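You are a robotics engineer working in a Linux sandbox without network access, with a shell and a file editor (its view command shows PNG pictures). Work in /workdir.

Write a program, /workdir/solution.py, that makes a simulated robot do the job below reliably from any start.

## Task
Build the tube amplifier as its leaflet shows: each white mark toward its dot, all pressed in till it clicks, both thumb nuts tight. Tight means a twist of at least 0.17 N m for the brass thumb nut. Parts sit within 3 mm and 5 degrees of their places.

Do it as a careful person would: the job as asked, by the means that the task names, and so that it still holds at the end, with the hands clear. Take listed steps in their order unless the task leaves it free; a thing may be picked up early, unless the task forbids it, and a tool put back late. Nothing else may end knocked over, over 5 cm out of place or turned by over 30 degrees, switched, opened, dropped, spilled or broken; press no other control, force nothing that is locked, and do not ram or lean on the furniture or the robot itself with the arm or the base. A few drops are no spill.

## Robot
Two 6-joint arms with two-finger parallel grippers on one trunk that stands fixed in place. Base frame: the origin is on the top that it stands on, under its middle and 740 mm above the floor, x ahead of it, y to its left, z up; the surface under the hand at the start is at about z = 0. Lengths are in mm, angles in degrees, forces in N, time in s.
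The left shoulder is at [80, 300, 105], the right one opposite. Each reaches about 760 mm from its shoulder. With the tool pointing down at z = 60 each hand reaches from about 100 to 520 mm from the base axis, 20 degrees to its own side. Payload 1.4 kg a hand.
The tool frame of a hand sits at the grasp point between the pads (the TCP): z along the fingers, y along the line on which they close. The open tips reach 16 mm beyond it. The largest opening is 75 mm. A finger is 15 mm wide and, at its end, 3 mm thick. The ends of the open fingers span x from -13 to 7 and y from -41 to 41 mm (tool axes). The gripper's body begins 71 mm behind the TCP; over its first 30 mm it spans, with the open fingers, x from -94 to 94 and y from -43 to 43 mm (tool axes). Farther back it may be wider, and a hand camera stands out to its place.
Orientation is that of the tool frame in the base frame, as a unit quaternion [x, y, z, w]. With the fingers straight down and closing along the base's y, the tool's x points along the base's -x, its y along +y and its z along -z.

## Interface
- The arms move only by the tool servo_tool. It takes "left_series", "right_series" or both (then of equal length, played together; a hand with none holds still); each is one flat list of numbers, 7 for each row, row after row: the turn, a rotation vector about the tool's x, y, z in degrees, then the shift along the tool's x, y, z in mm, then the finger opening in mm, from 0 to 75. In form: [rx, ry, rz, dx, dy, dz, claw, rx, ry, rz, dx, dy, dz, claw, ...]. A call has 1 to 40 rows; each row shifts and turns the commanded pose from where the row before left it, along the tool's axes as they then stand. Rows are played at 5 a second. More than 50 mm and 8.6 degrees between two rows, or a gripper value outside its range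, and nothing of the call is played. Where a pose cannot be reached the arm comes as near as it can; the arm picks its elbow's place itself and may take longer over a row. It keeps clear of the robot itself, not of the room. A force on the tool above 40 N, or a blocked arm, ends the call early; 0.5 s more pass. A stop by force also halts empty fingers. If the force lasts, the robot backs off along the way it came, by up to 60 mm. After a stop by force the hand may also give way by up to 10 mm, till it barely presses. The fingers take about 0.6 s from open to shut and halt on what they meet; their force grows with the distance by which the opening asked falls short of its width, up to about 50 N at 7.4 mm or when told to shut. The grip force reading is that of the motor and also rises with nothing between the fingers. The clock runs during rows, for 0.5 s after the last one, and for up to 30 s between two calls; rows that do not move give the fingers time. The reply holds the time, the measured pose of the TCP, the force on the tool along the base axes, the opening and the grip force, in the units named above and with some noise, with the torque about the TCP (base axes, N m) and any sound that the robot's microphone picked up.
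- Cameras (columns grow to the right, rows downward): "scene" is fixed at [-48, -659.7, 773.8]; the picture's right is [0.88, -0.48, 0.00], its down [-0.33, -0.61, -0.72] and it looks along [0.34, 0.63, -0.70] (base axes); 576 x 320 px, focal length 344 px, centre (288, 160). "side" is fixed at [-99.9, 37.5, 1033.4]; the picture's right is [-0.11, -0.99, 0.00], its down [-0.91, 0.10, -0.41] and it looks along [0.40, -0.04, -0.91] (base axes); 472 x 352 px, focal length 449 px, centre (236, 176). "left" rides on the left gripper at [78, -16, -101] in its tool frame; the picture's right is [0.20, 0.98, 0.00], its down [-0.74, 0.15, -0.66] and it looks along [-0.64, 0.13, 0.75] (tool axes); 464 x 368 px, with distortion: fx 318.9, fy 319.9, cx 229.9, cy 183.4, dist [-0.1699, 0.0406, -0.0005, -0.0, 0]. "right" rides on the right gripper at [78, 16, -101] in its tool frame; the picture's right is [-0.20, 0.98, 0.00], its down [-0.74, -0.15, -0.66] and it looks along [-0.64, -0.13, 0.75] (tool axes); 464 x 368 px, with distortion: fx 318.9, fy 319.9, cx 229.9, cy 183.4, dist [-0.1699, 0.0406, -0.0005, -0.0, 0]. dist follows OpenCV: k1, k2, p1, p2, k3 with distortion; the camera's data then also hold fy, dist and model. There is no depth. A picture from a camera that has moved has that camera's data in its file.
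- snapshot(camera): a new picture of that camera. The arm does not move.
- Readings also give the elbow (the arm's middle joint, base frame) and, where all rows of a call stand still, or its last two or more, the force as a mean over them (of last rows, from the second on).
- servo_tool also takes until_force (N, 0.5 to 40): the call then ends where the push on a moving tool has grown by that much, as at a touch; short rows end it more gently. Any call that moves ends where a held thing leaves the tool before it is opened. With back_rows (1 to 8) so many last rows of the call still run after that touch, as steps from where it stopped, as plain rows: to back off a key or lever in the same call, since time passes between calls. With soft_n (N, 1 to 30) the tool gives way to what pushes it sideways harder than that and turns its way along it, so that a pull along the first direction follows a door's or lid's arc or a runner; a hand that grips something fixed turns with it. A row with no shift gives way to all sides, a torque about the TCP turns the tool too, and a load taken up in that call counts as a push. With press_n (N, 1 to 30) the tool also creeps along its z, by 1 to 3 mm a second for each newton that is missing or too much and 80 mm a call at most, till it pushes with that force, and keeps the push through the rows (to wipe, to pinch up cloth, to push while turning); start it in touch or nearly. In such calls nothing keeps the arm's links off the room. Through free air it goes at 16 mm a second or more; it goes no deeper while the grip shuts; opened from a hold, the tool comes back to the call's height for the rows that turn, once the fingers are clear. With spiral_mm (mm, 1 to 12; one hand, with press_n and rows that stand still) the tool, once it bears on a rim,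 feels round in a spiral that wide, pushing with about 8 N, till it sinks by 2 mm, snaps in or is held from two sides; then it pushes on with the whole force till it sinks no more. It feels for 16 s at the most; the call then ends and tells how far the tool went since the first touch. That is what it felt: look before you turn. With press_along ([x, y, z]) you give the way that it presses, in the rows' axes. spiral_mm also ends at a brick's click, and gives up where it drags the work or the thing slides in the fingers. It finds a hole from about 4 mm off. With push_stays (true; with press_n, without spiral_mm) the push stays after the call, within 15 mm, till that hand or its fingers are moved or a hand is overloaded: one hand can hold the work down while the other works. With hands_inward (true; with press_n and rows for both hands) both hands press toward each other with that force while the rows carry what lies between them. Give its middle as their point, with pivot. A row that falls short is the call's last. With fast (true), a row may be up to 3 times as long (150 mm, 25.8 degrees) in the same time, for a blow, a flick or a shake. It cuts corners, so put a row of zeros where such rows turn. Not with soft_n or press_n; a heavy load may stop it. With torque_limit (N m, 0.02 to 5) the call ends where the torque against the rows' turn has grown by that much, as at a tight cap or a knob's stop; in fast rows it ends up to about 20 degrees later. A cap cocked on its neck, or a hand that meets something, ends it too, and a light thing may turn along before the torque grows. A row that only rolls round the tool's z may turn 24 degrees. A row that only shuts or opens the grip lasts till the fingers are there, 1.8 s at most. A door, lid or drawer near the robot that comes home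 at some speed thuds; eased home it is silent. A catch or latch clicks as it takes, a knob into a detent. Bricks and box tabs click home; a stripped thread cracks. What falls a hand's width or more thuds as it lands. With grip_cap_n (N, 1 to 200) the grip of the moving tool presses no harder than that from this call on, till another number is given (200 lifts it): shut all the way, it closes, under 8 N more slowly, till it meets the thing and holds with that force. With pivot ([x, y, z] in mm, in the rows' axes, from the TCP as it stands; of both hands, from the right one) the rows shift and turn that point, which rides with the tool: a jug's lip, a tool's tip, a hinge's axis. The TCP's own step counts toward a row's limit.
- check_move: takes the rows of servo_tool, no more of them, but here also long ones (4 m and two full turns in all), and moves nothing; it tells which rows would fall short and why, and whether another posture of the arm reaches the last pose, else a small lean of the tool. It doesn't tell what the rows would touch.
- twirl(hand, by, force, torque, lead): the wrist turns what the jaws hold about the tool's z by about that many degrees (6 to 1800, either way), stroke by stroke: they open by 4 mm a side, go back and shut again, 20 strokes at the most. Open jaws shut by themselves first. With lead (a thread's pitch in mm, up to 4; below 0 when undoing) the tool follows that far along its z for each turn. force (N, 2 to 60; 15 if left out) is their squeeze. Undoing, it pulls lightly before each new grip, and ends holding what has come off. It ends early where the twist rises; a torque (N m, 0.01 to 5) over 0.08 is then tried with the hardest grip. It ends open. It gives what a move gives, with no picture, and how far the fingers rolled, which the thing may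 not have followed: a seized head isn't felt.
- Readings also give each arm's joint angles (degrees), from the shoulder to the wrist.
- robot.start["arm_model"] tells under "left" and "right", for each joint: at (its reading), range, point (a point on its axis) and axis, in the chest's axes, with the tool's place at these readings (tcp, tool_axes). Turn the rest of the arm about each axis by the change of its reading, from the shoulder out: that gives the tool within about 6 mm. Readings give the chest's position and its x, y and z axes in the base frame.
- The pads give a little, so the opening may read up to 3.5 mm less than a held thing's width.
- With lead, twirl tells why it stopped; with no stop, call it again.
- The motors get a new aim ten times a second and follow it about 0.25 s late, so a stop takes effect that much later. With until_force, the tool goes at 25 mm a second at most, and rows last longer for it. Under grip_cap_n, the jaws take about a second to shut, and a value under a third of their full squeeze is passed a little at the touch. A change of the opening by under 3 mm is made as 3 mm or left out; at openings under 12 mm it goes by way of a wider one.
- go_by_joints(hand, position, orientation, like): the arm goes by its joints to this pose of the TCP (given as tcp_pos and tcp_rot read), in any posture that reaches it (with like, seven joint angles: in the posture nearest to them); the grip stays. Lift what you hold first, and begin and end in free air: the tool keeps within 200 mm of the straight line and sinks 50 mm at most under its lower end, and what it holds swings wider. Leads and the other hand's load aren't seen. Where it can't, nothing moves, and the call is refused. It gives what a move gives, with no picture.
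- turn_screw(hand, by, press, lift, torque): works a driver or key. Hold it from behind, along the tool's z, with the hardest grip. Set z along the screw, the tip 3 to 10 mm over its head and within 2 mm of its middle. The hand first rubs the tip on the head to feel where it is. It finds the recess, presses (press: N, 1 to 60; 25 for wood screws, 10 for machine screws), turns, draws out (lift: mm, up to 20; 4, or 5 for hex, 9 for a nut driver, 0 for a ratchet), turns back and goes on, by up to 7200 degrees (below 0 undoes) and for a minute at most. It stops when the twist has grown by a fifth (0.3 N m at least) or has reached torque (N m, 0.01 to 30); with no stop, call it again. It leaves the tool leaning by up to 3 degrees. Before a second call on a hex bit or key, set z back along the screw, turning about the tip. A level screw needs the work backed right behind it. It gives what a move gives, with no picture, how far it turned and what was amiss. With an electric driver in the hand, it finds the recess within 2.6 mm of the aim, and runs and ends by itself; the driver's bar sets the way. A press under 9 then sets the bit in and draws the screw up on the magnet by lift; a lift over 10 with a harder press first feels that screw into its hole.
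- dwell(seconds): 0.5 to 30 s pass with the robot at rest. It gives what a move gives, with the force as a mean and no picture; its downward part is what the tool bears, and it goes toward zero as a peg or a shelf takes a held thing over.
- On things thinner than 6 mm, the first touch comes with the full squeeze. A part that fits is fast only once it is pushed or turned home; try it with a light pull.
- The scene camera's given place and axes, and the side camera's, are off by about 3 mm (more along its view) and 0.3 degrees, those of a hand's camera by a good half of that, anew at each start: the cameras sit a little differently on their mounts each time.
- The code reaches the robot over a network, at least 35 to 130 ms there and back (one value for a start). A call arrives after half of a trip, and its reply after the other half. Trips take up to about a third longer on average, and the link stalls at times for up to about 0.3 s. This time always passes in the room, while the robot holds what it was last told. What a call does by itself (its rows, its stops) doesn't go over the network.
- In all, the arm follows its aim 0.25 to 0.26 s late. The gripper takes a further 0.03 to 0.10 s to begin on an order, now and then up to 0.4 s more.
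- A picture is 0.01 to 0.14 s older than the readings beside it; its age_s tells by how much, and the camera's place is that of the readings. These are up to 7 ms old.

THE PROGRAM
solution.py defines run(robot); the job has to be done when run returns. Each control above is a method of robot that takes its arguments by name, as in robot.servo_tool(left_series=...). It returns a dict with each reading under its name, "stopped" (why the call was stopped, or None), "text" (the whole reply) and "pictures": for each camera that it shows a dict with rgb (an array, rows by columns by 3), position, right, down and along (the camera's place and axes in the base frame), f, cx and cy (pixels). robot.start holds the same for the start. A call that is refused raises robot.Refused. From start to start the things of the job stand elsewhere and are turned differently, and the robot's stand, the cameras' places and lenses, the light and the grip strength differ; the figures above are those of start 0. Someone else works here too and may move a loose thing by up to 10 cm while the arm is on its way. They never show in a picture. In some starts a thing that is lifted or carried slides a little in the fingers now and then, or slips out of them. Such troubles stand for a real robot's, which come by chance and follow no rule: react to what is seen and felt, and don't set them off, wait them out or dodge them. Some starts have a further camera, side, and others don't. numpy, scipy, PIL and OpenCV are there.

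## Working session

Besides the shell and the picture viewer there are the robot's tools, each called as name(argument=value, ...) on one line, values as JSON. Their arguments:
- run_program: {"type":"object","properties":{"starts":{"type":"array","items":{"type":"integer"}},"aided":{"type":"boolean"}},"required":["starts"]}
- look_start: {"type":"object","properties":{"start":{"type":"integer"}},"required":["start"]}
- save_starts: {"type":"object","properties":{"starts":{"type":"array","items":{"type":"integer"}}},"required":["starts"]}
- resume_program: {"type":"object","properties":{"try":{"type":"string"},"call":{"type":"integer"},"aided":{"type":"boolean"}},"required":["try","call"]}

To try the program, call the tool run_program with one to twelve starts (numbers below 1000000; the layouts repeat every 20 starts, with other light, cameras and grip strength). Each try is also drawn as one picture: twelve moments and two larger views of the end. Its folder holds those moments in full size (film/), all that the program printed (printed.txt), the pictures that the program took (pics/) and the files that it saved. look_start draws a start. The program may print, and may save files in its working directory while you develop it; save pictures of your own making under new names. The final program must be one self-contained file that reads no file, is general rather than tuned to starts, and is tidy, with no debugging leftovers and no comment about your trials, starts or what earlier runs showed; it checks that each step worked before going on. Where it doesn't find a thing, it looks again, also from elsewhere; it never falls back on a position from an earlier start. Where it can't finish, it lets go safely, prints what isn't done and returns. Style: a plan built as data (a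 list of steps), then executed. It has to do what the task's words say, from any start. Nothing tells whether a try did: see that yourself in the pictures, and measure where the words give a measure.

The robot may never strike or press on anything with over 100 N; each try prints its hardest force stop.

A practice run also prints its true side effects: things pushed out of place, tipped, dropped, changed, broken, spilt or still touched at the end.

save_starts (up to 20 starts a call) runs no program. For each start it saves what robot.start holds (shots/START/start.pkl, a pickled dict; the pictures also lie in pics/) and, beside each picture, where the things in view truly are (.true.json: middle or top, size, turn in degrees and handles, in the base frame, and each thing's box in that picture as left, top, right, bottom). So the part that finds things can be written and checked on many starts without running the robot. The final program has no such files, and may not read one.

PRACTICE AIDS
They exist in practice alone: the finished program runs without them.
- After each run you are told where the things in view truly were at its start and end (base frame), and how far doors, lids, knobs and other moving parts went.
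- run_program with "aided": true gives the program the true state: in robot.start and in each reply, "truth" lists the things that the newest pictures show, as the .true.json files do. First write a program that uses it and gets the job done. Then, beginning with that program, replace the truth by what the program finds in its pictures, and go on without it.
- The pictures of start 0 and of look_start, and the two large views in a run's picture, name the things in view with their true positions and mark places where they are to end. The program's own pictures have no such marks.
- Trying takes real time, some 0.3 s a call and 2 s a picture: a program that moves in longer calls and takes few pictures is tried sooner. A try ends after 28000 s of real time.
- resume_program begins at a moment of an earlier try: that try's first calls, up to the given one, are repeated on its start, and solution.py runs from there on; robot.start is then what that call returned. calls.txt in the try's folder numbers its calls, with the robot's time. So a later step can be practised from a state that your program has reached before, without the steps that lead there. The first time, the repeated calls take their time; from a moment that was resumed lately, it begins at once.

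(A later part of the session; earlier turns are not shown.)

```bash
cd /workdir; cat src/e_search.py
```

```text
# ---------------------------------------------------------------- finding parts in a picture

# Colours as ranges of hue, saturation and value.
PAINTS = {"green": ((70, 175), (0.17, 1), (0, 1)), "blue": ((200, 255), (0.33, 1), (0, 1)),
          "red": ((-18, 18), (0.6, 1), (0, 1)), "brass": ((28, 60), (0.55, 1), (0, 1)),
          "black": ((-60, 300), (0, 1), (0, 0.18)), "dark": ((-60, 300), (0, 1), (0, 0.28)),
          "grey": ((-60, 300), (0, 0.36), (0, 1)), "slate": ((-60, 300), (0, 0.4), (0, 0.4))}


def paint_map(view, paint):
    hsv = cv2.cvtColor(view.image / 255, cv2.COLOR_RGB2HSV)
    hsv[..., 0] = (hsv[..., 0] + 60) % 360 - 60
    low, high = np.array(PAINTS[paint]).T
    return ((hsv >= low) & (hsv <= high)).all(2)


def edge_maps(view):
    """For eight directions, how clearly an edge runs that way near each pixel."""
    dx, dy = (cv2.Sobel(view.image, -1, *order) / 8 for order in ((1, 0), (0, 1)))
    level, maps = 1.5 + 0.03 * view.image.mean(2), []
    for angle in np.radians(np.arange(8) * 22.5):
        across = np.linalg.norm(dy * np.cos(angle) - dx * np.sin(angle), axis=2)
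        along = np.linalg.norm(dx * np.cos(angle) + dy * np.sin(angle), axis=2)
        clear = np.clip((across - 1.2 * along) / level - 0.3, 0, 1)
        maps.append(cv2.dilate(clear.astype(np.float32), np.ones((3, 3), np.uint8)))
    return np.stack(maps, -1)


def facing(view, places, points):
    """Points, given for an eye toward -x, turned toward the camera at each of the places."""
    away = (places - view.eye)[:, :2] @ [1, 1j]
    flat = (away / np.abs(away))[:, None] * (points[:, :2] @ [1, 1j])
    return places[:, None] + np.stack([flat.real, flat.imag, 0 * flat.real + points[:, 2]], -1)


def painted(view, kind, places):
    """At which of the places the kind's colours show."""
    fits = np.ones(len(places), bool)
    for paint, radius, height in kind.paints if len(places) else ():
        pixels = view.pixels(facing(view, places, arc(UP * height, radius, 180, 60, radius / 3)[:, :3]))
        seen = view.shows(pixels)
        fits &= (lookup(view.kept(paint_map, paint), pixels) & seen).sum(1) > 0.45 * seen.sum(1)
    return fits


def matches(view, points, onward, pillars=()):
    """How well each row of outline points, which runs toward onward, lies on edges."""
    pixels = view.pixels(points)
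    ways = np.rint(np.angle((view.pixels(onward) - pixels) @ [1, 1j]) * 8 / np.pi).astype(int) % 8
    seen = view.shows(pixels) & ~hidden(view.eye, points, pillars)
    match = np.take_along_axis(lookup(view.kept(edge_maps), pixels), ways[..., None], -1)[..., 0]
    return (match * seen).sum(1) / (seen.sum(1) + 0.3 * (~seen).sum(1))


def likely_poses(view, kind, centre, reach, pillars, count):
    """The upright poses on a centre's level at which the kind's body best matches the picture."""
    places = centre + grid((-reach, reach), (-reach, reach), (0, 0), spacing=2.5)
    places = places[view.shows(view.pixels(places + UP * kind.height / 2))]
    places = places[~hidden(view.eye, places + UP * 0.7 * kind.height, pillars)]
    places = places[painted(view, kind, places)]
    if not len(places):
        return []

    def rate(shape, spin=np.eye(3)):
        points, onward = (facing(view, places, (shape[:, :3] + step * shape[:, 3:]) @ spin.T)
                          for step in (0, 0.5))
        return matches(view, points, onward, pillars)

    if kind.holes:
        places = places[np.argsort(-rate(arc(UP * kind.height, kind.holes[0][1])))[:40]]
    found = []
    for yaw in range(180) if kind.length else range(0, 90, 9) if kind.square else [0]:
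        spin = turn(UP * yaw)
        scores = rate(kind.body(spin.T @ [-180, 0, 200], 5.0), spin)
        found += [(scores[i], places[i], bearing(places[i] - view.eye) + yaw)
                  for i in np.argsort(-scores)[:300] if scores[i] > 0.4]
    poses = []
    for _, place, yaw in sorted(found, key=lambda entry: -entry[0]):
        if len(poses) < count and all(np.linalg.norm(place - pose[:3, 3]) > 7 for pose in poses):
            poses.append(upright(place, yaw))
    return poses


def turn_to_mark(view, kind, pose, pillars=()):
    """The pose turned so that the white mark lies where the picture shows one; or None."""
    lines = []
    if kind.stripe:
        x, low, high = kind.stripe
        lines.append(np.linspace((x, 0, low + 3), (x, 0, high - 3), 8))
    if kind.pointer:
        start, end, _ = kind.pointer
        lines.append(np.linspace((start + 3, 0, kind.height), (end - 2, 0, kind.height), 5))
    best, found = 0.25, None
    for yaw in range(0, 360, 90 if kind.square else 3):
        turned = pose @ upright((0, 0, 0), yaw)
        front = carry(inverse(turned), view.eye)
        contrasts = []
        for line in lines:
            if line[0, 2] < kind.height and front[0] > 2 * line[0, 0] - 0.3 * abs(front[1]):
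                continue
            points = carry(turned, [line + (0, aside, 0) for aside in (0, -4.5, 4.5)])
            pixels = view.pixels(points)
            white = view.colours(pixels).min(2) + 12
            seen = (view.shows(pixels) & ~hidden(view.eye, points, pillars)).all(0)
            if seen.sum() >= 3:
                contrasts.append(np.percentile((1 - white[1:].max(0) / white[0])[seen], 30))
        if contrasts and max(contrasts) > best:
            best, found = max(contrasts), turned
    return found


def fit_part(view, kind, pose, spread, pillars=(), start=None):
    """The part near this pose, as the picture has it: first its body, then its mark."""
    fit = fit_outline(view, pose if start is None else start, kind.body, spread, (5, 4, 3, 2), pillars,
                      prior=pose)
    turned = turn_to_mark(view, kind, fit.pose, pillars) if kind.marked else None
    if turned is not None:
        prior = pose @ upright((0, 0, 0), yaw_of(inverse(pose) @ turned))
        fit = fit_outline(view, turned, kind.outline, spread, (3, 2), pillars, prior=prior)
    whole = len(kind.body(carry(inverse(fit.pose), view.eye)))
    merit = fit.support * min(1.0, fit.count / (0.6 * whole)) - 0.1 * (kind.marked and turned is None)
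    return Part(kind, fit.pose, merit, turned is not None)


def search(view, kind, centre, reach, pillars=(), count=6):
    """The parts of a kind that show near a centre, the surest first."""
    parts = [fit_part(view, kind, pose, [4, 4, 1.5, 0.3, 0.3, 6], pillars)
             for pose in likely_poses(view, kind, centre, reach, pillars, count)]
    return apart(part for part in parts if part.merit > 0.55 and painted(view, kind, part.place[None])[0])


def likely_falls(view, kind, floor, pillars, count):
    """The poses, over these points of a floor, at which a fallen part best matches the picture."""
    hued, found = cv2.blur(view.kept(paint_map, kind.hue).astype(np.float32), (7, 7)) > 0.6, []
    for tilt in (90, 50, 32) if kind.spigot else (90,):
        places = floor + UP * kind.resting(tilt)
        pixels = view.pixels(places)
        places = places[view.shows(pixels) & lookup(hued, pixels)
                        & (np.linalg.norm(places - view.eye, axis=1) < 360)]
        places = places[~hidden(view.eye, places, pillars)]
        for heading in range(0, 360, 6) if len(places) else ():
            pose = toppled(kind, (0, 0, 0), heading, tilt)
            shape = kind.body(carry(inverse(pose), (-140, 0, 200)), 5.0)
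            ends = [carry(pose, shape[:, :3] + step * shape[:, 3:]) for step in (0, 0.5)]
            rough = matches(view, *(facing(view, places, points[::4]) for points in ends))
            best = places[np.argsort(-rough)[:60]]
            scores = matches(view, *(facing(view, best, points) for points in ends), pillars)
            found += [(scores[i], toppled(kind, best[i], bearing(best[i] - view.eye) + heading, tilt))
                      for i in np.argsort(-scores)[:8] if scores[i] > 0.35]
    return distinct([Part(kind, pose, score) for score, pose in found], count)


def distinct(parts, count):
    """The surest few of the parts whose poses differ."""
    kept = []
    for part in sorted(parts, key=lambda part: -part.merit):
        if len(kept) < count and not any(map(part.resembles, kept)):
            kept.append(part)
    return kept


def end_signs(view, kind, pose, pillars):
    """How much a fallen part's pins, or the hole in its top, speak for its lying this way round."""
    eye = carry(inverse(pose), view.eye)
    pins = kind.pin_edges(eye) if kind.pins else []
    if len(pins) > 8:
        ends = (carry(pose, pins[None, :, :3] + step * pins[:, 3:]) for step in (0, 0.5))
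        return (matches(view, *ends, pillars)[0] - 0.45) * len(pins) / 120
    for end, sign in ((UP * kind.height, 1), (np.zeros(3), -1)):
        if kind.vent and sign * unit(eye - end)[2] > 0.25:
            rings = (arc(end, share * kind.vent, spacing=share * 2)[:, :3] for share in (0.65, 1.4))
            hole, lid = (view.colours(view.pixels(carry(pose, ring))).mean(1) + 1 for ring in rings)
            return sign * np.clip(np.percentile(1 - hole / lid, 20) - 0.17, -0.15, 0.15)
    return 0.0


def fit_fallen(view, kind, pose, pillars=(), doubt=1.0):
    """The fallen part near this pose, as the picture has it."""
    middle = frame(UP * kind.height / 2)
    fit = fit_outline(view, pose @ middle,
                      lambda eye: kind.fallen.body(carry(middle, eye)) - np.r_[middle[:3, 3], 0, 0, 0],
                      doubt * np.array([5, 5, 4, 6, 6, 6]), (7, 5, 4, 3, 2), pillars)
    pose = fit.pose @ inverse(middle)
    eye = carry(inverse(pose), view.eye)
    merit = fit.support * min(1.0, fit.count / (0.6 * len(kind.fallen.body(eye))))
    merit += end_signs(view, kind, pose, pillars)
    for paint, radius, height in kind.fallen.paints:
        pixels = view.pixels(carry(pose, near_rim(eye, UP * height, radius, 60, radius / 3)[:, :3]))
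        seen = view.shows(pixels)
        merit -= 0.3 * ((lookup(view.kept(paint_map, paint), pixels) & seen).sum() < 0.3 * seen.sum())
    return Part(kind, toppled(kind, fit.pose[:3, 3], bearing(pose[:3, 2]), tilt_of(pose)), merit)


def confirm_fallen(views, part, pillars):
    """A fallen part as all the views that could show it have it; its merit is their sum."""
    kind = part.kind
    views = [view for view in views if np.linalg.norm(view.eye - part.middle) < 400
             and share_in_view(view, part, pillars) > 0.6]
    views = sorted(views, key=lambda view: np.linalg.norm(view.eye - part.middle))[:7]
    for doubt in (1.0, 0.7, 0.4):
        seen = [fit_fallen(view, kind, part.pose, pillars, doubt) for view in views]
        good = [other for other in seen if other.merit > 0.45]
        if not good:
            return replace(part, merit=0.0)
        axis = unit(np.mean([other.pose[:3, 2] for other in good], 0))
        pose = toppled(kind, np.mean([other.middle for other in good], 0), bearing(axis),
                       np.degrees(np.arccos(axis[2])))
        part = Part(kind, pose, sum(max(-0.15, other.merit - 0.45) for other in seen))
    return part


def search_fallen(views, kind, floor, pillars):
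    """The parts of a kind that these views show lying on a floor, the surest first."""
    guesses = [fit_fallen(view, kind, guess.pose, pillars)
               for view in views for guess in likely_falls(view, kind.fallen, floor, pillars, 6)]
    parts = [confirm_fallen(views, part, pillars)
             for part in distinct([guess for guess in guesses if guess.merit > 0.45], 10)]
    parts += [confirm_fallen(views, part.reversed, pillars) for part in distinct(parts, 4)]
    return distinct([part for part in parts if part.lying], 8)


def share_in_view(view, part, pillars):
    """How much of a part's outline the view can show."""
    points = carry(part.pose, part.model.body(carry(inverse(part.pose), view.eye))[:, :3])
    return (view.shows(view.pixels(points)) & ~hidden(view.eye, points, pillars)).mean()


def apart(parts):
    """The surest of some parts of a kind, so that no two are in one place."""
    kept = []
    for part in sorted(parts, key=lambda part: -part.merit):
        if all(np.linalg.norm((part.middle - other.middle)[:2]) > 1.4 * part.kind.radius for other in kept):
            kept.append(part)
    return kept
```

```bash
cd /workdir; cat src/a_base.py src/g_bench.py
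```

```text
"""Builds the tube amplifier of the leaflet with two soft arms and their hand cameras.

The arms' readings are off by degrees, so each arm is first calibrated on the chassis, whose
shape is known. Every part is found by its outline, and steered into its place by a picture
that shows the part and the chassis together. Lengths are in mm, angles in degrees.
"""
import functools
import itertools
from dataclasses import dataclass, replace
from typing import Callable

import cv2
import numpy as np
from scipy.sparse.csgraph import dijkstra
from scipy.spatial.transform import Rotation

UP = np.array([0.0, 0.0, 1.0])
HANDS = ("left", "right")


class Trouble(Exception):
    """A step did not go as it should."""


class Stopped(Trouble):
    """A move ended early."""


# ---------------------------------------------------------------- geometry

def turn(vector):
    """The rotation matrix of a rotation vector."""
    return cv2.Rodrigues(np.radians(np.asarray(vector, float)))[0]


def angles(rotation):
    """The rotation vector of a rotation matrix."""
    skew = (rotation - rotation.T)[[2, 0, 1], [1, 2, 0]] / 2
    sine, cosine = np.linalg.norm(skew), (np.trace(rotation) - 1) / 2
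    if cosine < -0.9:
        return Rotation.from_matrix(rotation).as_rotvec(degrees=True)
    return np.degrees(skew * (np.arctan2(sine, cosine) / sine if sine > 1e-9 else 1.0))


def frame(place=(0, 0, 0), rotation=np.eye(3)):
    pose = np.eye(4)
    pose[:3, :3], pose[:3, 3] = rotation, place
    return pose


def upright(place, yaw=0.0):
    return frame(place, turn(UP * yaw))


def tool_pose(place, yaw, lean):
    """Fingers down, closing level, and leaning away from the camera's side by lean."""
    return frame(place, turn(UP * yaw) @ turn([0, -lean, 0]) @ np.diag([-1.0, 1.0, -1.0]))


def inverse(pose):
    return frame(-pose[:3, 3] @ pose[:3, :3], pose[:3, :3].T)


def carry(pose, points):
    return np.asarray(points, float) @ pose[:3, :3].T + pose[:3, 3]


def shifted(pose, shift):
    return frame(pose[:3, 3] + shift, pose[:3, :3])


def nudged(pose, step):
    """The pose shifted by step[:3] and turned about its own origin by step[3:]."""
    return frame(pose[:3, 3] + step[:3], turn(step[3:]) @ pose[:3, :3])


def gap(start, end):
    """The step that nudges start into end."""
    return np.r_[end[:3, 3] - start[:3, 3], angles(end[:3, :3] @ start[:3, :3].T)]


def between(start, end, shift, swing):
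    """Poses from start (left out) to end, at most shift and swing apart."""
    step = gap(start, end)
    count = int(max(np.linalg.norm(step[:3]) / shift, np.linalg.norm(step[3:]) / swing)) + 1
    return [nudged(start, step * (i + 1) / count) for i in range(count)]


def unit(vector):
    return vector / np.linalg.norm(vector)


def wrap(angle):
    return (angle + 180.0) % 360.0 - 180.0


def bearing(vector):
    return float(np.degrees(np.arctan2(vector[1], vector[0])))


def yaw_of(pose):
    """The heading of an upright thing or of a hand whose fingers close level."""
    return wrap(bearing(pose[:3, 1]) - 90.0)


def lean_of(pose):
    return float(np.degrees(np.arctan2(-pose[2, 0], -pose[2, 2])))


def tilt_of(pose):
    return float(np.degrees(np.arccos(np.clip(pose[2, 2], -1, 1))))


def minimise(misses, values, rounds=4, outlier=3.0):
    """Gauss-Newton on misses that are scaled to their deviations; large ones count less."""
    values = np.array(values, float)
    for done in range(rounds):
        miss = misses(values)
        slopes = np.array([misses(values + step) - miss for step in np.eye(len(values)) * 0.01]).T
        slopes *= 100.0
        weights = outlier / np.maximum(np.abs(miss), outlier) if done else np.ones(len(miss))
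        values -= np.linalg.lstsq(slopes * np.sqrt(weights)[:, None], miss * np.sqrt(weights))[0]
    return values


# ---------------------------------------------------------------- what is on the bench

# Places in the chassis' frame (y to the arm's own side), yaws and leans of calibrating looks.
CALIBRATING_LOOKS = [((-95, 20, 110), 0, 10), ((-55, 10, 105), -50, 14), ((-30, 20, 110), 20, 20),
                     ((-115, 100, 90), -30, 4), ((-125, 200, 130), -45, 10),
                     ((-60, 245, 110), -65, 18)]
# Places in the chassis' frame at which the arms look for parts, with the headings of these looks,
# and further ones for lost parts.
SURVEY_SPOTS = [(-30, 340, 0), (-10, 330, -35), (-10, 250, -35), (-50, 260, 0), (-140, 220, 0),
                (-150, 40, 0)]
FURTHER_SPOTS = [(-250, 90, 0), (0, 80, 0), (60, 430, 20)]


class Bench:
    """The arms, and what is known of the chassis and the parts."""

    def __init__(self, robot):
        self.link = Link(robot)
        self.arms = {hand: Arm(self.link, hand) for hand in HANDS}
        self.chassis, self.parts = None, []
        # The parts as they were first seen, and those that have since gone astray.
        self.layout, self.missed = [], []
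        self.doubted = False
        self.asides = itertools.cycle((0, 30, -20, 15, -40, 50))

    def on_chassis(self, x, y, z=0.0):
        return self.chassis @ upright((x, y, z))

    def from_chassis(self, place):
        return carry(inverse(self.chassis), place)

    def standing(self, *ignored):
        held = [arm.part for arm in self.arms.values()]
        return [part for part in self.parts if part not in ignored and part not in held]

    def loose(self, kind):
        return [part for part in self.parts if part.kind is kind and not part.fitted]

    def beneath(self, pose):
        return [part for part in self.standing()
                if np.linalg.norm((part.place - pose[:3, 3])[:2]) < 12]

    def lacking(self, kind):
        return KIT[kind] - sum(part.kind is kind for part in self.parts)

    def things(self, *ignored):
        """The robot's trunk and feet, the chassis, the stand behind it and the parts, as obstacles."""
        spot = self.on_chassis
        blocks = [block(frame((-170, 0, 0)), 500, half=(200, 150)), block(np.eye(4), 70, 55),
                  *(block(frame(arm.base), 110, 50) for arm in self.arms.values()),
                  block(spot(-2, 0), DECK_Z + 4, half=(97, 173)),
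                  block(spot(400, 0), 500, half=(210, 2000))]
        for places, radius, top in ((SOCKETS, SOCKET_R, SOCKET_Z), (COLLARS, COLLAR_R, COLLAR_Z),
                                    (SHAFTS, SHAFT_R, SHAFT_Z), (POSTS, POST_R, POST_Z),
                                    (POSTS, STUD_R, STUD_Z)):
            blocks += [block(spot(*place), DECK_Z + top, radius) for place in places]
        rests = [block(part.pose @ frame((0, y, 0)), BAR.stands, half=(30, 4))
                 for part in self.layout if part.kind is BAR for y in (-100, 100)]
        return blocks + rests + [part.block for part in self.standing(*ignored)]

    def racks(self):
        holes = [part.place for part in self.layout if part.kind.racked]
        holes = self.from_chassis(np.reshape(holes, (-1, 3)))
        sides = [holes[holes[:, 1] * side > 0, :2] for side in (-1, 1)]
        return [block(self.on_chassis(*(side.min(0) + side.max(0)) / 2), RACK_Z,
                      half=np.ptp(side, axis=0) / 2 + 31) for side in sides if len(side)]

    def supports(self):
        """The table, the mat and the racks."""
        return [block(np.eye(4), 0.0, half=(2000, 2000)),
                block(self.on_chassis(-43, 0), MAT_Z, half=(149, 420))] + self.racks()

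    def ground(self, places):
        """The points that lie beneath places, on the supports or on the chassis' sockets."""
        deck = block(self.on_chassis(-2, 0), DECK_Z + 8, half=(95, 171))
        aside, top = beside(places, self.supports() + [deck])
        return np.c_[places[:, :2], ((aside <= 0) * top).max(0)]

    def blocks(self, *ignored):
        """All that a hand has to keep clear of on its way, also the parts not found yet."""
        floor = max([MAT_Z] + [kind.stands + kind.height + 5 for kind in filter(self.lacking, KINDS)])
        return self.things(*ignored) + self.racks() + [block(np.eye(4), floor, half=(2000, 2000))]

    def pillars(self, *ignored):
        """All that may hide something."""
        solids = [((0, y), 92, 0, DECK_Z - 2) for y in (-78, -26, 26, 78)]
        solids += [((x, y), 30, 0, DECK_Z - 2) for x in (-64, 60) for y in (-140, 140)]
        solids += [(post, POST_R - 1, DECK_Z, DECK_Z + POST_Z) for post in POSTS]
        return ([(*self.on_chassis(*place)[:2, 3], *size) for place, *size in solids]
                + [part.pillar for part in self.standing(*ignored)])

    def travel(self, arm, goal, *ignored):
        """Takes a hand, with what it holds, to a pose by a free way."""
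        if goal is None:
            raise Trouble("a place is out of the %s arm's reach" % arm.name)
        arm.move(*route(arm, goal, hand_and_load(arm), self.blocks(*ignored)), rest=1)
        if arm.lag > 15:
            say('NOTE astray', arm.name, gap(arm.reading, arm.aim), arm.read('contact_force'))
            if np.linalg.norm(arm.read("contact_force")) > 14:
                raise Stopped("something is in the %s hand's way" % arm.name)
            arm.aim = arm.reading
            arm.move(goal, rest=1)

    def draw_back(self, arm, rise):
        """Lifts a hand, leaning it more where it has to, or by less where it can't."""
        pose = arm.pose
        places = [pose[:3, 3] + UP * rise * share for share in (1.0, 0.7, 0.4, 0.2)]
        up = within_reach(arm, places, yaw_of(pose), lean_of(pose), (5.0, 2.0))
        if up is not None:
            arm.move(up, step=8, rest=1)

    def park(self, arm):
        if not arm.parked and self.chassis is not None:
            self.travel(arm, within_reach(arm, [arm.rest], 0, 12))

    def give_room(self, arm):
        for other in self.arms.values():
            if other is not arm:
                self.park(other)

    def arm_at(self, place):
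        return self.arms["left" if self.from_chassis(place)[1] > 0 else "right"]

    def outlook(self, arm, point, heading, distance):
        """A free pose from which the camera sees a point, from about this heading and distance."""
        blocks, points, choices = self.blocks(), hand_points(arm, arm.OPEN), []
        for aside, lean, further, lower in itertools.product(
                range(-90, 91, 15), range(0, 33, 8), (-30, 0, 30, 60, 100), (-8, 0, 7)):
            sight = turn([0, lower - 25, 0]) @ [0, 0.08 * arm.side, 1] * (distance + further)
            pose = tool_pose((0, 0, 0), heading + aside, lean)
            pose = shifted(pose, point - carry(pose, arm.lens[:3, 3] + sight))
            cost = abs(aside) + abs(further) / 2 + lean / 2 + 3 * abs(lower)
            choices.append((cost, len(choices), pose))
        return next((pose for _, _, pose in sorted(choices) if arm.chain.reaches(pose, 4.0)
                     and room_for(arm, pose, points, blocks) > 18), None)

    def looks(self, arm, points, aside=0.0):
        """Views of those points that an arm can find a place to look at."""
        self.give_room(arm)
        for point in points:
            pose = self.outlook(arm, point, yaw_of(self.chassis) + aside, 250)
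            if pose is not None:
                arm.claw = arm.OPEN
                self.travel(arm, pose)
                yield arm.look()

    def first_sight(self, arm):
        """Looks round from high up till the chassis shows."""
        for y, yaw in ((50, -10), (150, -25), (-40, 0), (220, 0), (100, 15)):
            pose = within_reach(arm, [(245, arm.side * y, 220)], arm.side * yaw, 12)
            if pose is not None:
                arm.move(pose, rest=1)
                view = arm.look()
                fit = find_chassis(view)
                if fit:
                    return view, inverse(view.pose) @ fit.pose
        raise Trouble("the chassis is not to be seen")

    def calibrate(self):
        """Finds the chassis, and learns from it how each arm's readings err."""
        for arm in self.arms.values():
            if self.chassis is None:
                way = (within_reach(arm, [place], 0, lean)
                       for place, lean in ((arm.pose[:3, 3] + (-25, 0, 50), 8), (arm.rest, 12)))
                arm.move(*(pose for pose in way if pose is not None))
            self.park(arm)
        sightings = []
        for arm in self.arms.values():
            sightings.append(self.first_sight(arm))
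            for (x, y, z), yaw, lean in CALIBRATING_LOOKS:
                self.chassis, _ = calibrate(self.arms, sightings)
                pose = within_reach(arm, [self.on_chassis(x, arm.side * y, z)[:3, 3]],
                                    yaw_of(self.chassis) + arm.side * yaw, lean)
                if pose is None:
                    continue
                self.travel(arm, pose)
                view = arm.look()
                fit = find_chassis(view) or track_chassis(view, self.chassis, 3.0)
                if fit:
                    sightings.append((view, inverse(view.pose) @ fit.pose))
            self.park(arm)
        self.chassis, agreeing = calibrate(self.arms, sightings)
        say(self.chassis[:3, 3], yaw_of(self.chassis), agreeing, *[a.chain.errors for a in self.arms.values()])
        if min(map(agreeing.count, HANDS)) < 4:
            raise Trouble("the views of the chassis do not agree")

    def follow_chassis(self):
        """Looks for the chassis anew, and takes it and all that is fitted to be where it shows."""
        for arm in self.arms.values():
            for view in self.looks(arm, [self.on_chassis(-30, 20 * arm.side)[:3, 3]]):
                fit = track_chassis(view, self.chassis, 2.0, self.pillars()) or find_chassis(view)
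                if fit:
                    moved = upright([*fit.pose[:2, 3], DECK_Z], yaw_of(fit.pose))
                    say('NOTE chassis', gap(self.chassis, moved))
                    for part in self.parts:
                        if part.fitted:
                            part.pose = moved @ inverse(self.chassis) @ part.pose
                    self.chassis = moved
                    return

    def is_free(self, part):
        """Whether a part could be here, given all else that is known."""
        kind, middle = part.kind, part.middle[None]
        underside = middle[0, 2] - (kind.girth if part.lying else kind.height / 2)
        aside, top = beside(middle, self.things(part))
        return (underside < self.ground(middle)[0, 2] + 32
                and not ((aside < 0.6 * kind.girth) & (top > underside + 8)).any())

    def standing_in(self, views, kind, level, near, spread):
        """The parts of a kind, other than the known ones, that these views show standing at a height."""
        seen, known = [], [part.pillar for part in self.standing() if part.kind is kind]
        for view in views:
            centre = view.at_height(view.centre * [1, 0.65], level) if near is None else near
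            found = search(view, kind, np.r_[centre[:2], level], 240 if near is None else 130, self.pillars())
            seen += [part for part in found if self.is_free(part)
                     and not hidden(view.eye, 1.3 * part.middle - 0.3 * view.eye, known)]
        return [replace(part, merit=sum(other.merit - 0.45 for other in seen
                                        if np.linalg.norm(other.place - part.place) < spread))
                for part in apart(seen)]

    def lying_in(self, views, kind, near):
        """The parts of a kind that these views show lying."""
        places = carry(self.chassis, grid((-330, 175), (-540, 540), (0, 0), spacing=2.5))
        if near is not None:
            places = places[np.linalg.norm((places - near)[:, :2], axis=1) < 200]
        return filter(self.is_free, search_fallen(views, kind, self.ground(places), self.pillars()))

    def take_stock(self, views, kind, anyhow, near=None):
        """Adds the lacking parts of a kind that these views show as laid out, or else anyhow."""
        found = [replace(part, merit=part.merit - 0.1 * (level != kind.stands))
                 for level in (kind.levels if anyhow else [kind.stands])
                 for part in self.standing_in(views, kind, level, near, 4 if anyhow else 7)]
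        if anyhow and kind is not BAR:
            found += [replace(part, merit=part.merit - 0.35) for part in self.lying_in(views, kind, near)]
        say('  stock', kind.name, [(part.middle.round().tolist(), round(tilt_of(part.pose)), round(part.merit, 2)) for part in apart(found)[:4]])
        self.parts += [part for part in apart(found) if part.merit > 0.2][:self.lacking(kind)]

    def survey(self):
        """Looks over the bench, from one side after the other, while any part is lacking."""
        for _ in range(3):
            if not any(map(self.lacking, KINDS)):
                break
            aside, again, views = next(self.asides), bool(self.parts), []
            for arm in self.arms.values():
                for x, y, heading in SURVEY_SPOTS + FURTHER_SPOTS * again:
                    spot = self.on_chassis(x, arm.side * y, -30)[:3, 3]
                    views += self.looks(arm, [spot], arm.side * (heading + aside))
            for kind in filter(self.lacking, KINDS):
                self.take_stock(views, kind, again)
            say('NOTE survey', aside, [kind.name for kind in filter(self.lacking, KINDS)])
        self.layout = self.layout or [replace(part) for part in self.parts
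                                      if abs(part.place[2] - part.kind.stands) < 6 and not part.lying]

    def miss(self, part):
        """Notes that a part is not where it was."""
        self.parts.remove(part)
        self.missed.append(part)

    def gather(self):
        """Looks for the parts that have gone astray: round where they were, then everywhere."""
        while self.missed:
            part, views = self.missed[-1], []
            for shift, aside in (((0, 0), 25), ((-50, 0), -25), ((30, 60), 0), ((30, -60), 0)):
                if self.lacking(part.kind):
                    point = np.r_[part.place[:2] + shift, RACK_Z]
                    views += self.looks(self.arm_at(part.place), [point], aside)
                    if len(views) > 1:
                        self.take_stock(views, part.kind, True, part.place)
            say('NOTE gathered', part.kind.name, part.place, self.lacking(part.kind), self.parts[-1].place)
            self.missed.pop()
        self.survey()
```

```bash
cd /workdir; cat src/e_parts.py src/f_space.py
```

```text
# ---------------------------------------------------------------- the parts

@dataclass(frozen=True, eq=False)
class Kind:
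    """A part's shape, from the middle of its body's bottom, turned as it sits on the chassis."""
    name: str
    radius: float
    height: float
    width: float                    # the grip's opening when it is held
    grip: float                     # the height at which it is held
    stands: float = MAT_Z           # the height at which it is laid out
    spigot: float = 0.0             # how far it goes on below its body
    sunk: float = 0.0               # up to what height it is hidden unless it is held
    square: bool = False
    length: float = 0.0             # of a flat bar, how far it runs along y to either side
    holes: tuple = ()               # y, radius
    walls: tuple = ()               # radius, low, high
    rims: tuple = ()                # radius, height: edges that show on the near side
    rings: tuple = ()               # radius, height: edges that show all round
    stripe: tuple = ()              # the white mark on its wall: x, low, high
    pointer: tuple = ()             # the white mark on its top: from x, to x, half width
    paints: tuple = ()              # colour, radius, height
    hue: str = "grey"               # the colour of its middle, from any side
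    pins: tuple = ()                # the radius of their circle, low, high
    vent: float = 0.0               # the radius of a hole in its top
    any_way: bool = False           # whether it may be seen from below, too

    @property
    def marked(self):
        return bool(self.stripe or self.pointer)

    def lifted(self):
        """The same kind with nothing of it hidden."""
        return replace(self, sunk=0.0)

    def plain(self):
        """The same kind in any colour, as glare or shade may make it."""
        return replace(self, paints=())

    def fallen(self):
        """The same kind lying about, with its mark anywhere."""
        return replace(self.lifted, stripe=(), pointer=(), any_way=True,
                       paints=tuple(paint for paint in self.paints if paint[2] < self.height - 3))

    @property
    def racked(self):
        return bool(self.spigot or self.sunk)

    @property
    def girth(self):
        """How high its axis is when it lies on its side."""
        return self.width / 2 if self.square else self.radius

    @property
    def depth(self):
        """How deep it stands in its rack."""
        return RACK_Z - self.stands + self.spigot if self.racked else 0.0

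    @property
    def levels(self):
        """The heights at which it may come to stand."""
        grounds = (0.0, MAT_Z, RACK_Z, DECK_Z, DECK_Z + SOCKET_Z)
        return sorted({self.stands, *(ground + self.spigot for ground in grounds)})

    def resting(self, tilt):
        """How high its middle is when it lies at a tilt."""
        tilt = np.radians(tilt)
        return self.girth * np.sin(tilt) + (self.height / 2 - 3) * abs(np.cos(tilt))

    def body(self, eye, spacing=3.0):
        axis = np.zeros(2)
        shapes = [flanks(eye, axis, *wall, 1.3 * spacing) for wall in self.walls]
        shapes += [near_rim(eye, UP * z, radius, 180 if z < 1 and eye[2] < -radius else 75, spacing)
                   for radius, z in self.rims]
        shapes += [arc(UP * z, radius, spacing=spacing) if eye[2] > z or not self.any_way
                   else near_rim(eye, UP * z, radius, 75, spacing)
                   for radius, z in self.rings if eye[2] > z or radius > 0.6 * self.radius]
        if self.square:
            shapes.append(box_edges(eye, self.width / 2 + 0.2, self.height, 1.3 * spacing))
        if self.length:
            corners = [(x * self.radius, y * self.length, self.height)
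                       for x, y in ((1, 1), (-1, 1), (-1, -1), (1, -1), (1, 1))]
            shapes += [stroke(start, end, spacing * (2.5 if start[0] == end[0] else 1))
                       for start, end in zip(corners, corners[1:])]
            shapes += [arc((0, y, self.height), radius, spacing=spacing * radius / 6)
                       for y, radius in self.holes]
        shape = np.vstack(shapes)
        return shape[shape[:, 2] >= self.sunk]

    def pin_edges(self, eye):
        """What the eye can see of its pins."""
        radius, low, high = self.pins
        feet = near_rim(eye, np.zeros(3), radius, 90, radius / 2.5)[:, :3]
        shape = np.vstack([stroke(foot + UP * low, foot + UP * high, 1.6) for foot in feet])
        return shape[~hidden(eye, shape[:, :3], [(0, 0, self.girth, high + 1, self.height)])]

    def outline(self, eye):
        shapes = [self.body(eye)]
        if self.stripe and eye[0] < 2 * self.stripe[0] - 0.4 * abs(eye[1]):
            x, low, high = self.stripe
            shapes += [stroke((x, y, low + 1.5), (x, y, high - 1.5)) for y in (-2.2, 2.2)]
            shapes += [stroke((x, -1, z), (x, 1, z), 1.0) for z in (low, high)]
        if self.pointer:
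            (start, end, half), z = self.pointer, self.height + 0.3
            shapes += [stroke((start + 1, y, z), (end - 1, y, z), 2.0) for y in (-half, half)]
            shapes += [stroke((x, -0.5, z), (x, 0.5, z)) for x in (start, end)]
        return np.vstack(shapes)

    def hull(self):
        """Points on its surface."""
        rings = [arc(UP * z, self.radius, spacing=8)[:, :3]
                 for z in np.linspace(0, self.height, int(self.height / 12) + 2)]
        return np.vstack(rings + [-UP * self.spigot])


def box_edges(eye, half, height, spacing, rounding=5.0):
    """The silhouette of a square box with rounded edges."""
    core = np.array([half, half, height / 2]) - rounding
    shapes = []
    for first, second, along in (np.roll(np.eye(3), shift, 0) for shift in range(3)):
        for one, other in itertools.product((first, -first), (second, -second)):
            middle = UP * height / 2 + (one + other) * core
            facing = (eye - middle) @ one - rounding, (eye - middle) @ other - rounding
            if facing[0] * facing[1] < 0:
                middle += rounding * (abs(facing[1]) * one + abs(facing[0]) * other) / np.hypot(*facing)
                shapes.append(stroke(middle - along * core, middle + along * core, spacing))
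    return np.vstack(shapes)


IN_RACK = dict(stands=RACK_Z, spigot=13.5, pins=(8.7, -10, -1.5))
TRANSFORMER = Kind("transformer", 29.0, 58.7, 45.8, 37.0, **IN_RACK, square=True,
                   stripe=(-23.3, 5.4, 54.8), pointer=(-19.5, -4.0, 2.1),
                   paints=(("green", 21, 35), ("green", 12, 57)), hue="green")
CAPACITOR = Kind("capacitor", 17.5, 62.6, 33.8, 39.0, **IN_RACK, walls=((17.35, 5, 56),),
                 rims=((16.4, 0.95),), rings=((13.2, 62.1),), stripe=(-18.25, 1.8, 60.7),
                 pointer=(-17.9, -4.2, 2.1),
                 paints=(("blue", 17, 20), ("blue", 17, 45), ("grey", 8, 62)), hue="blue")
POWER_TUBE = Kind("power tube", 16.3, 80.0, 28.8, 52.0, **IN_RACK,
                  walls=((15.9, 3, 17), (14.9, 30, 62)),
                  rims=((15.9, 0.5), (12.25, 29.3), (12.25, 64.3), (11.1, 76.9)),
                  stripe=(-16.4, 1.1, 22.4), paints=(("red", 16, 8), ("red", 16, 17)))
RECTIFIER = Kind("rectifier tube", 16.3, 92.0, 28.8, 54.0, **IN_RACK,
                 walls=((15.9, 3, 17), (14.9, 30, 73)),
                 rims=((15.9, 0.5), (12.25, 29.3), (12.25, 76.3), (11.1, 88.9)),
                 stripe=(-16.4, 1.1, 22.4), paints=(("dark", 16, 8), ("dark", 16, 17)))
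SMALL_TUBE = Kind("small tube", 10.5, 56.0, 19.3, 36.0, sunk=19.0, walls=((10.55, 9, 45),),
                  rims=((9.55, 6.8), (8.7, 11.5), (8.75, 45.6), (7.35, 53.8)), rings=((7.35, 53.8),),
                  paints=(("slate", 3, 34),), pins=(6.0, 0.5, 5.5))
SHIELD = Kind("shield", 13.9, 53.2, 26.9, 33.0, walls=((13.75, 4, 48),), rims=((14.05, 0.3),),
              rings=((12.07, 53.2), (6.73, 53.2)), paints=(("grey", 9.5, 53), ("dark", 2, 53)),
              vent=6.73)
KNOB = Kind("knob", 15.0, 22.1, 25.1, 16.0, walls=((13.0, 8, 18),), rims=((15.0, 0),),
            rings=((11.9, 22.1),), pointer=(0.0, 13.6, 1.35), paints=(("black", 13, 10),))
NUT = Kind("thumb nut", 12.7, 15.2, 24.0, 13.5, rims=((12.65, 6.1),),
           rings=((12.0, 15.2), (3.0, 15.2)), paints=(("brass", 8, 15.2),))
BAR = Kind("guard bar", 20.0, 5.0, 39.8, 2.5, stands=21.0, length=142.25,
           holes=((0, 8.8), (32.5, 8.8), (-32.5, 8.8), (65, 8.8), (-65, 8.8), (125, 3.8), (-125, 3.8)))
# How many the kit has of each, the most distinct first.
KIT = {BAR: 1, TRANSFORMER: 2, CAPACITOR: 2, POWER_TUBE: 2, RECTIFIER: 1, NUT: 2, KNOB: 2, SHIELD: 3,
       SMALL_TUBE: 3}
KINDS = tuple(KIT)


@dataclass(eq=False)
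class Part:
    kind: Kind
    pose: np.ndarray
    merit: float = 0.0
    turned: bool = False            # whether its mark has been seen
    fitted: bool = False

    @property
    def place(self):
        return self.pose[:3, 3]

    @property
    def middle(self):
        return carry(self.pose, UP * self.kind.height / 2)

    @property
    def lying(self):
        return tilt_of(self.pose) > 20

    @property
    def model(self):
        """The kind whose outline it shows."""
        return self.kind.fallen if self.lying else self.kind

    @property
    def reversed(self):
        """The same lying part, end for end."""
        return Part(self.kind, toppled(self.kind, self.middle, bearing(-self.pose[:3, 2]),
                                       180 - tilt_of(self.pose)))

    @property
    def top(self):
        return self.middle[2] + (self.kind.resting(tilt_of(self.pose)) if self.lying
                                 else self.kind.height / 2)

    @property
    def overhang(self):
        """How far it rises above the fingers that hold it."""
        return self.top - carry(self.pose, UP * self.kind.grip)[2]

    @property
    def pillar(self):
        return (*self.middle[:2], self.kind.radius, 2 * self.middle[2] - self.top, self.top)

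    @property
    def block(self):
        kind = self.kind
        if not self.lying:
            return block(self.pose, self.top, kind.radius, (0, kind.length))
        middle = upright(carry(self.pose, UP * (kind.height - kind.spigot) / 2), bearing(self.pose[:3, 2]))
        return block(middle, self.top, 5.0, ((kind.height + kind.spigot) / 2 - 5, kind.girth - 5))

    def resembles(self, other):
        return np.hypot(np.linalg.norm(self.middle - other.middle) / 9,
                        np.linalg.norm(self.pose[:3, 2] - other.pose[:3, 2]) / 0.4) < 1


def toppled(kind, middle, heading, tilt=90.0):
    """The pose of a part whose top has fallen toward a heading."""
    return upright(middle, heading) @ frame(rotation=turn([0, tilt, 0])) @ frame(-UP * kind.height / 2)


# ---------------------------------------------------------------- room to move

def grid(*spans, spacing=10.0):
    """The points of a box that is given by its spans."""
    ticks = [np.linspace(low, high, int(np.ceil((high - low) / spacing)) + 1) for low, high in spans]
    return np.stack(np.meshgrid(*ticks), -1).reshape(-1, len(spans))


@functools.lru_cache(maxsize=64)
def hand_points(arm, opening):
    """Points on the outside of a hand, in its tool frame."""
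    points = [grid((-94, 7), (-50, 50), (-63, -63)), grid((-94, 7), (-43, 43), (-100, -100), spacing=20),
              grid((7, 64), (-25, 25), (-85, -85)), arm.lens[:3, 3] + grid(*[(-16, 16)] * 3)]
    for z in np.linspace(16, -62, 12):
        back = np.interp(z, [-62, 16], [-90, -3])
        thickness = np.interp(z, [-62, -40, -20, 0, 16], [35, 20, 12, 6, 3])
        points += [grid((back, 7), (y, y), (z, z), spacing=8)
                   for side in (-1, 1) for y in side * (opening / 2 + np.array([0, thickness]))]
    return np.vstack(points)


def hand_and_load(arm):
    """Points on a hand as it is now, and on what it holds."""
    points = hand_points(arm, round(max(arm.opening, arm.claw)))
    return np.vstack([points, carry(arm.hold, arm.part.kind.hull())]) if arm.part else points


def block(pose, top, radius=0.0, half=(0.0, 0.0)):
    """An upright obstacle: a rectangle, grown by a radius, from the floor to its top."""
    return (*pose[:2, 3], *pose[:2, 0], *half, radius, top)


def beside(points, blocks):
    """How far each point is from each block when seen from above, and the blocks' tops."""
    x, y, cosine, sine, half_x, half_y, radius, top = np.array(blocks).T[:, :, None]
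    x, y = points[:, 0] - x, points[:, 1] - y
    return np.hypot(np.maximum(np.abs(x * cosine + y * sine) - half_x, 0),
                    np.maximum(np.abs(y * cosine - x * sine) - half_y, 0)) - radius, top


def clearance(points, blocks):
    """How near the points come to the blocks; below zero within one."""
    aside, top = beside(points, blocks)
    above = points[:, 2] - top
    outside = np.hypot(np.maximum(aside, 0), np.maximum(above, 0))
    return float(np.where(outside > 0, outside, np.minimum(np.maximum(aside, above), above / 4)).min())


def room_for(arm, pose, points, blocks):
    """How near a hand's points, and the thick links behind them, come to the blocks at a pose."""
    joints = arm.chain.solve(pose)
    links = np.inf if joints is None else clearance(arm.chain.forward(joints)[2][2:], blocks) - 60
    return min(links, clearance(carry(pose, points), blocks))


def within_reach(arm, places, yaw, lean, margins=(5.0,)):
    """At the first of the places that the arm reaches well, the pose that leans least; or None."""
    for margin, place, more in itertools.product(margins, places, np.arange(lean, max(60, lean + 7), 3)):
        pose = tool_pose(place, yaw, more)
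        if arm.chain.reaches(pose, margin):
            return pose
    return None


def stations(arm, start, goal):
    """Poses by way of which a hand may get from start to goal."""
    found = []
    for pose, back, rise in itertools.product((start, goal), (0, 50, 110), (0, 35, 70, 110, 150)):
        place = pose[:3, 3] + UP * rise - turn(UP * yaw_of(pose))[:, 0] * back
        if (back or rise) and place[2] < 275:
            found.append(within_reach(arm, [place], yaw_of(pose), lean_of(pose)))
    for y, z in itertools.product(np.arange(-100, 301, 100) * arm.side, (170, 240)):
        place = np.array([250.0, y, z])
        found.append(within_reach(arm, [place], bearing(place - arm.base) / 2, 12))
    return [pose for pose in found if pose is not None]


def route(arm, goal, points, blocks):
    """The poses of a short way to the goal on which the points keep clear of the blocks."""
    start = arm.pose
    least = min(4.0, *(room_for(arm, pose, points, blocks) - 1.5 for pose in (start, goal)))
    nodes = [start, goal] + stations(arm, start, goal)
    places = np.array([carry(node, [(0, 0, 0), (80, 0, -100)]).ravel() for node in nodes])
    costs = np.linalg.norm(places[:, None] - places, axis=2) + 15.0

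    def hazard(first, second):
        total = 0.0
        for pose in between(first, second, 12.0, 5.0)[::-1]:
            room, lowest = room_for(arm, pose, points, blocks), carry(pose, points)[:, 2].min()
            far = np.linalg.norm(gap(start, pose)) > 25
            if room < least or far and not arm.chain.reaches(pose, 1.5):
                return np.inf
            total += 0.5 * max(0.0, 25.0 - room) ** 2 + 0.5 * max(0.0, 75.0 - lowest)
        return total

    checked = set()
    while True:
        lengths, previous = dijkstra(costs, indices=0, return_predecessors=True)
        if not np.isfinite(lengths[1]):
            raise Trouble("the %s hand finds no free way" % arm.name)
        way = [1]
        while way[0]:
            way.insert(0, previous[way[0]])
        legs = [leg for leg in zip(way, way[1:]) if leg not in checked]
        if not legs:
            return [nodes[index] for index in way[1:]]
        for first, second in legs:
            costs[first, second] += hazard(nodes[first], nodes[second])
        checked.update(legs)
```

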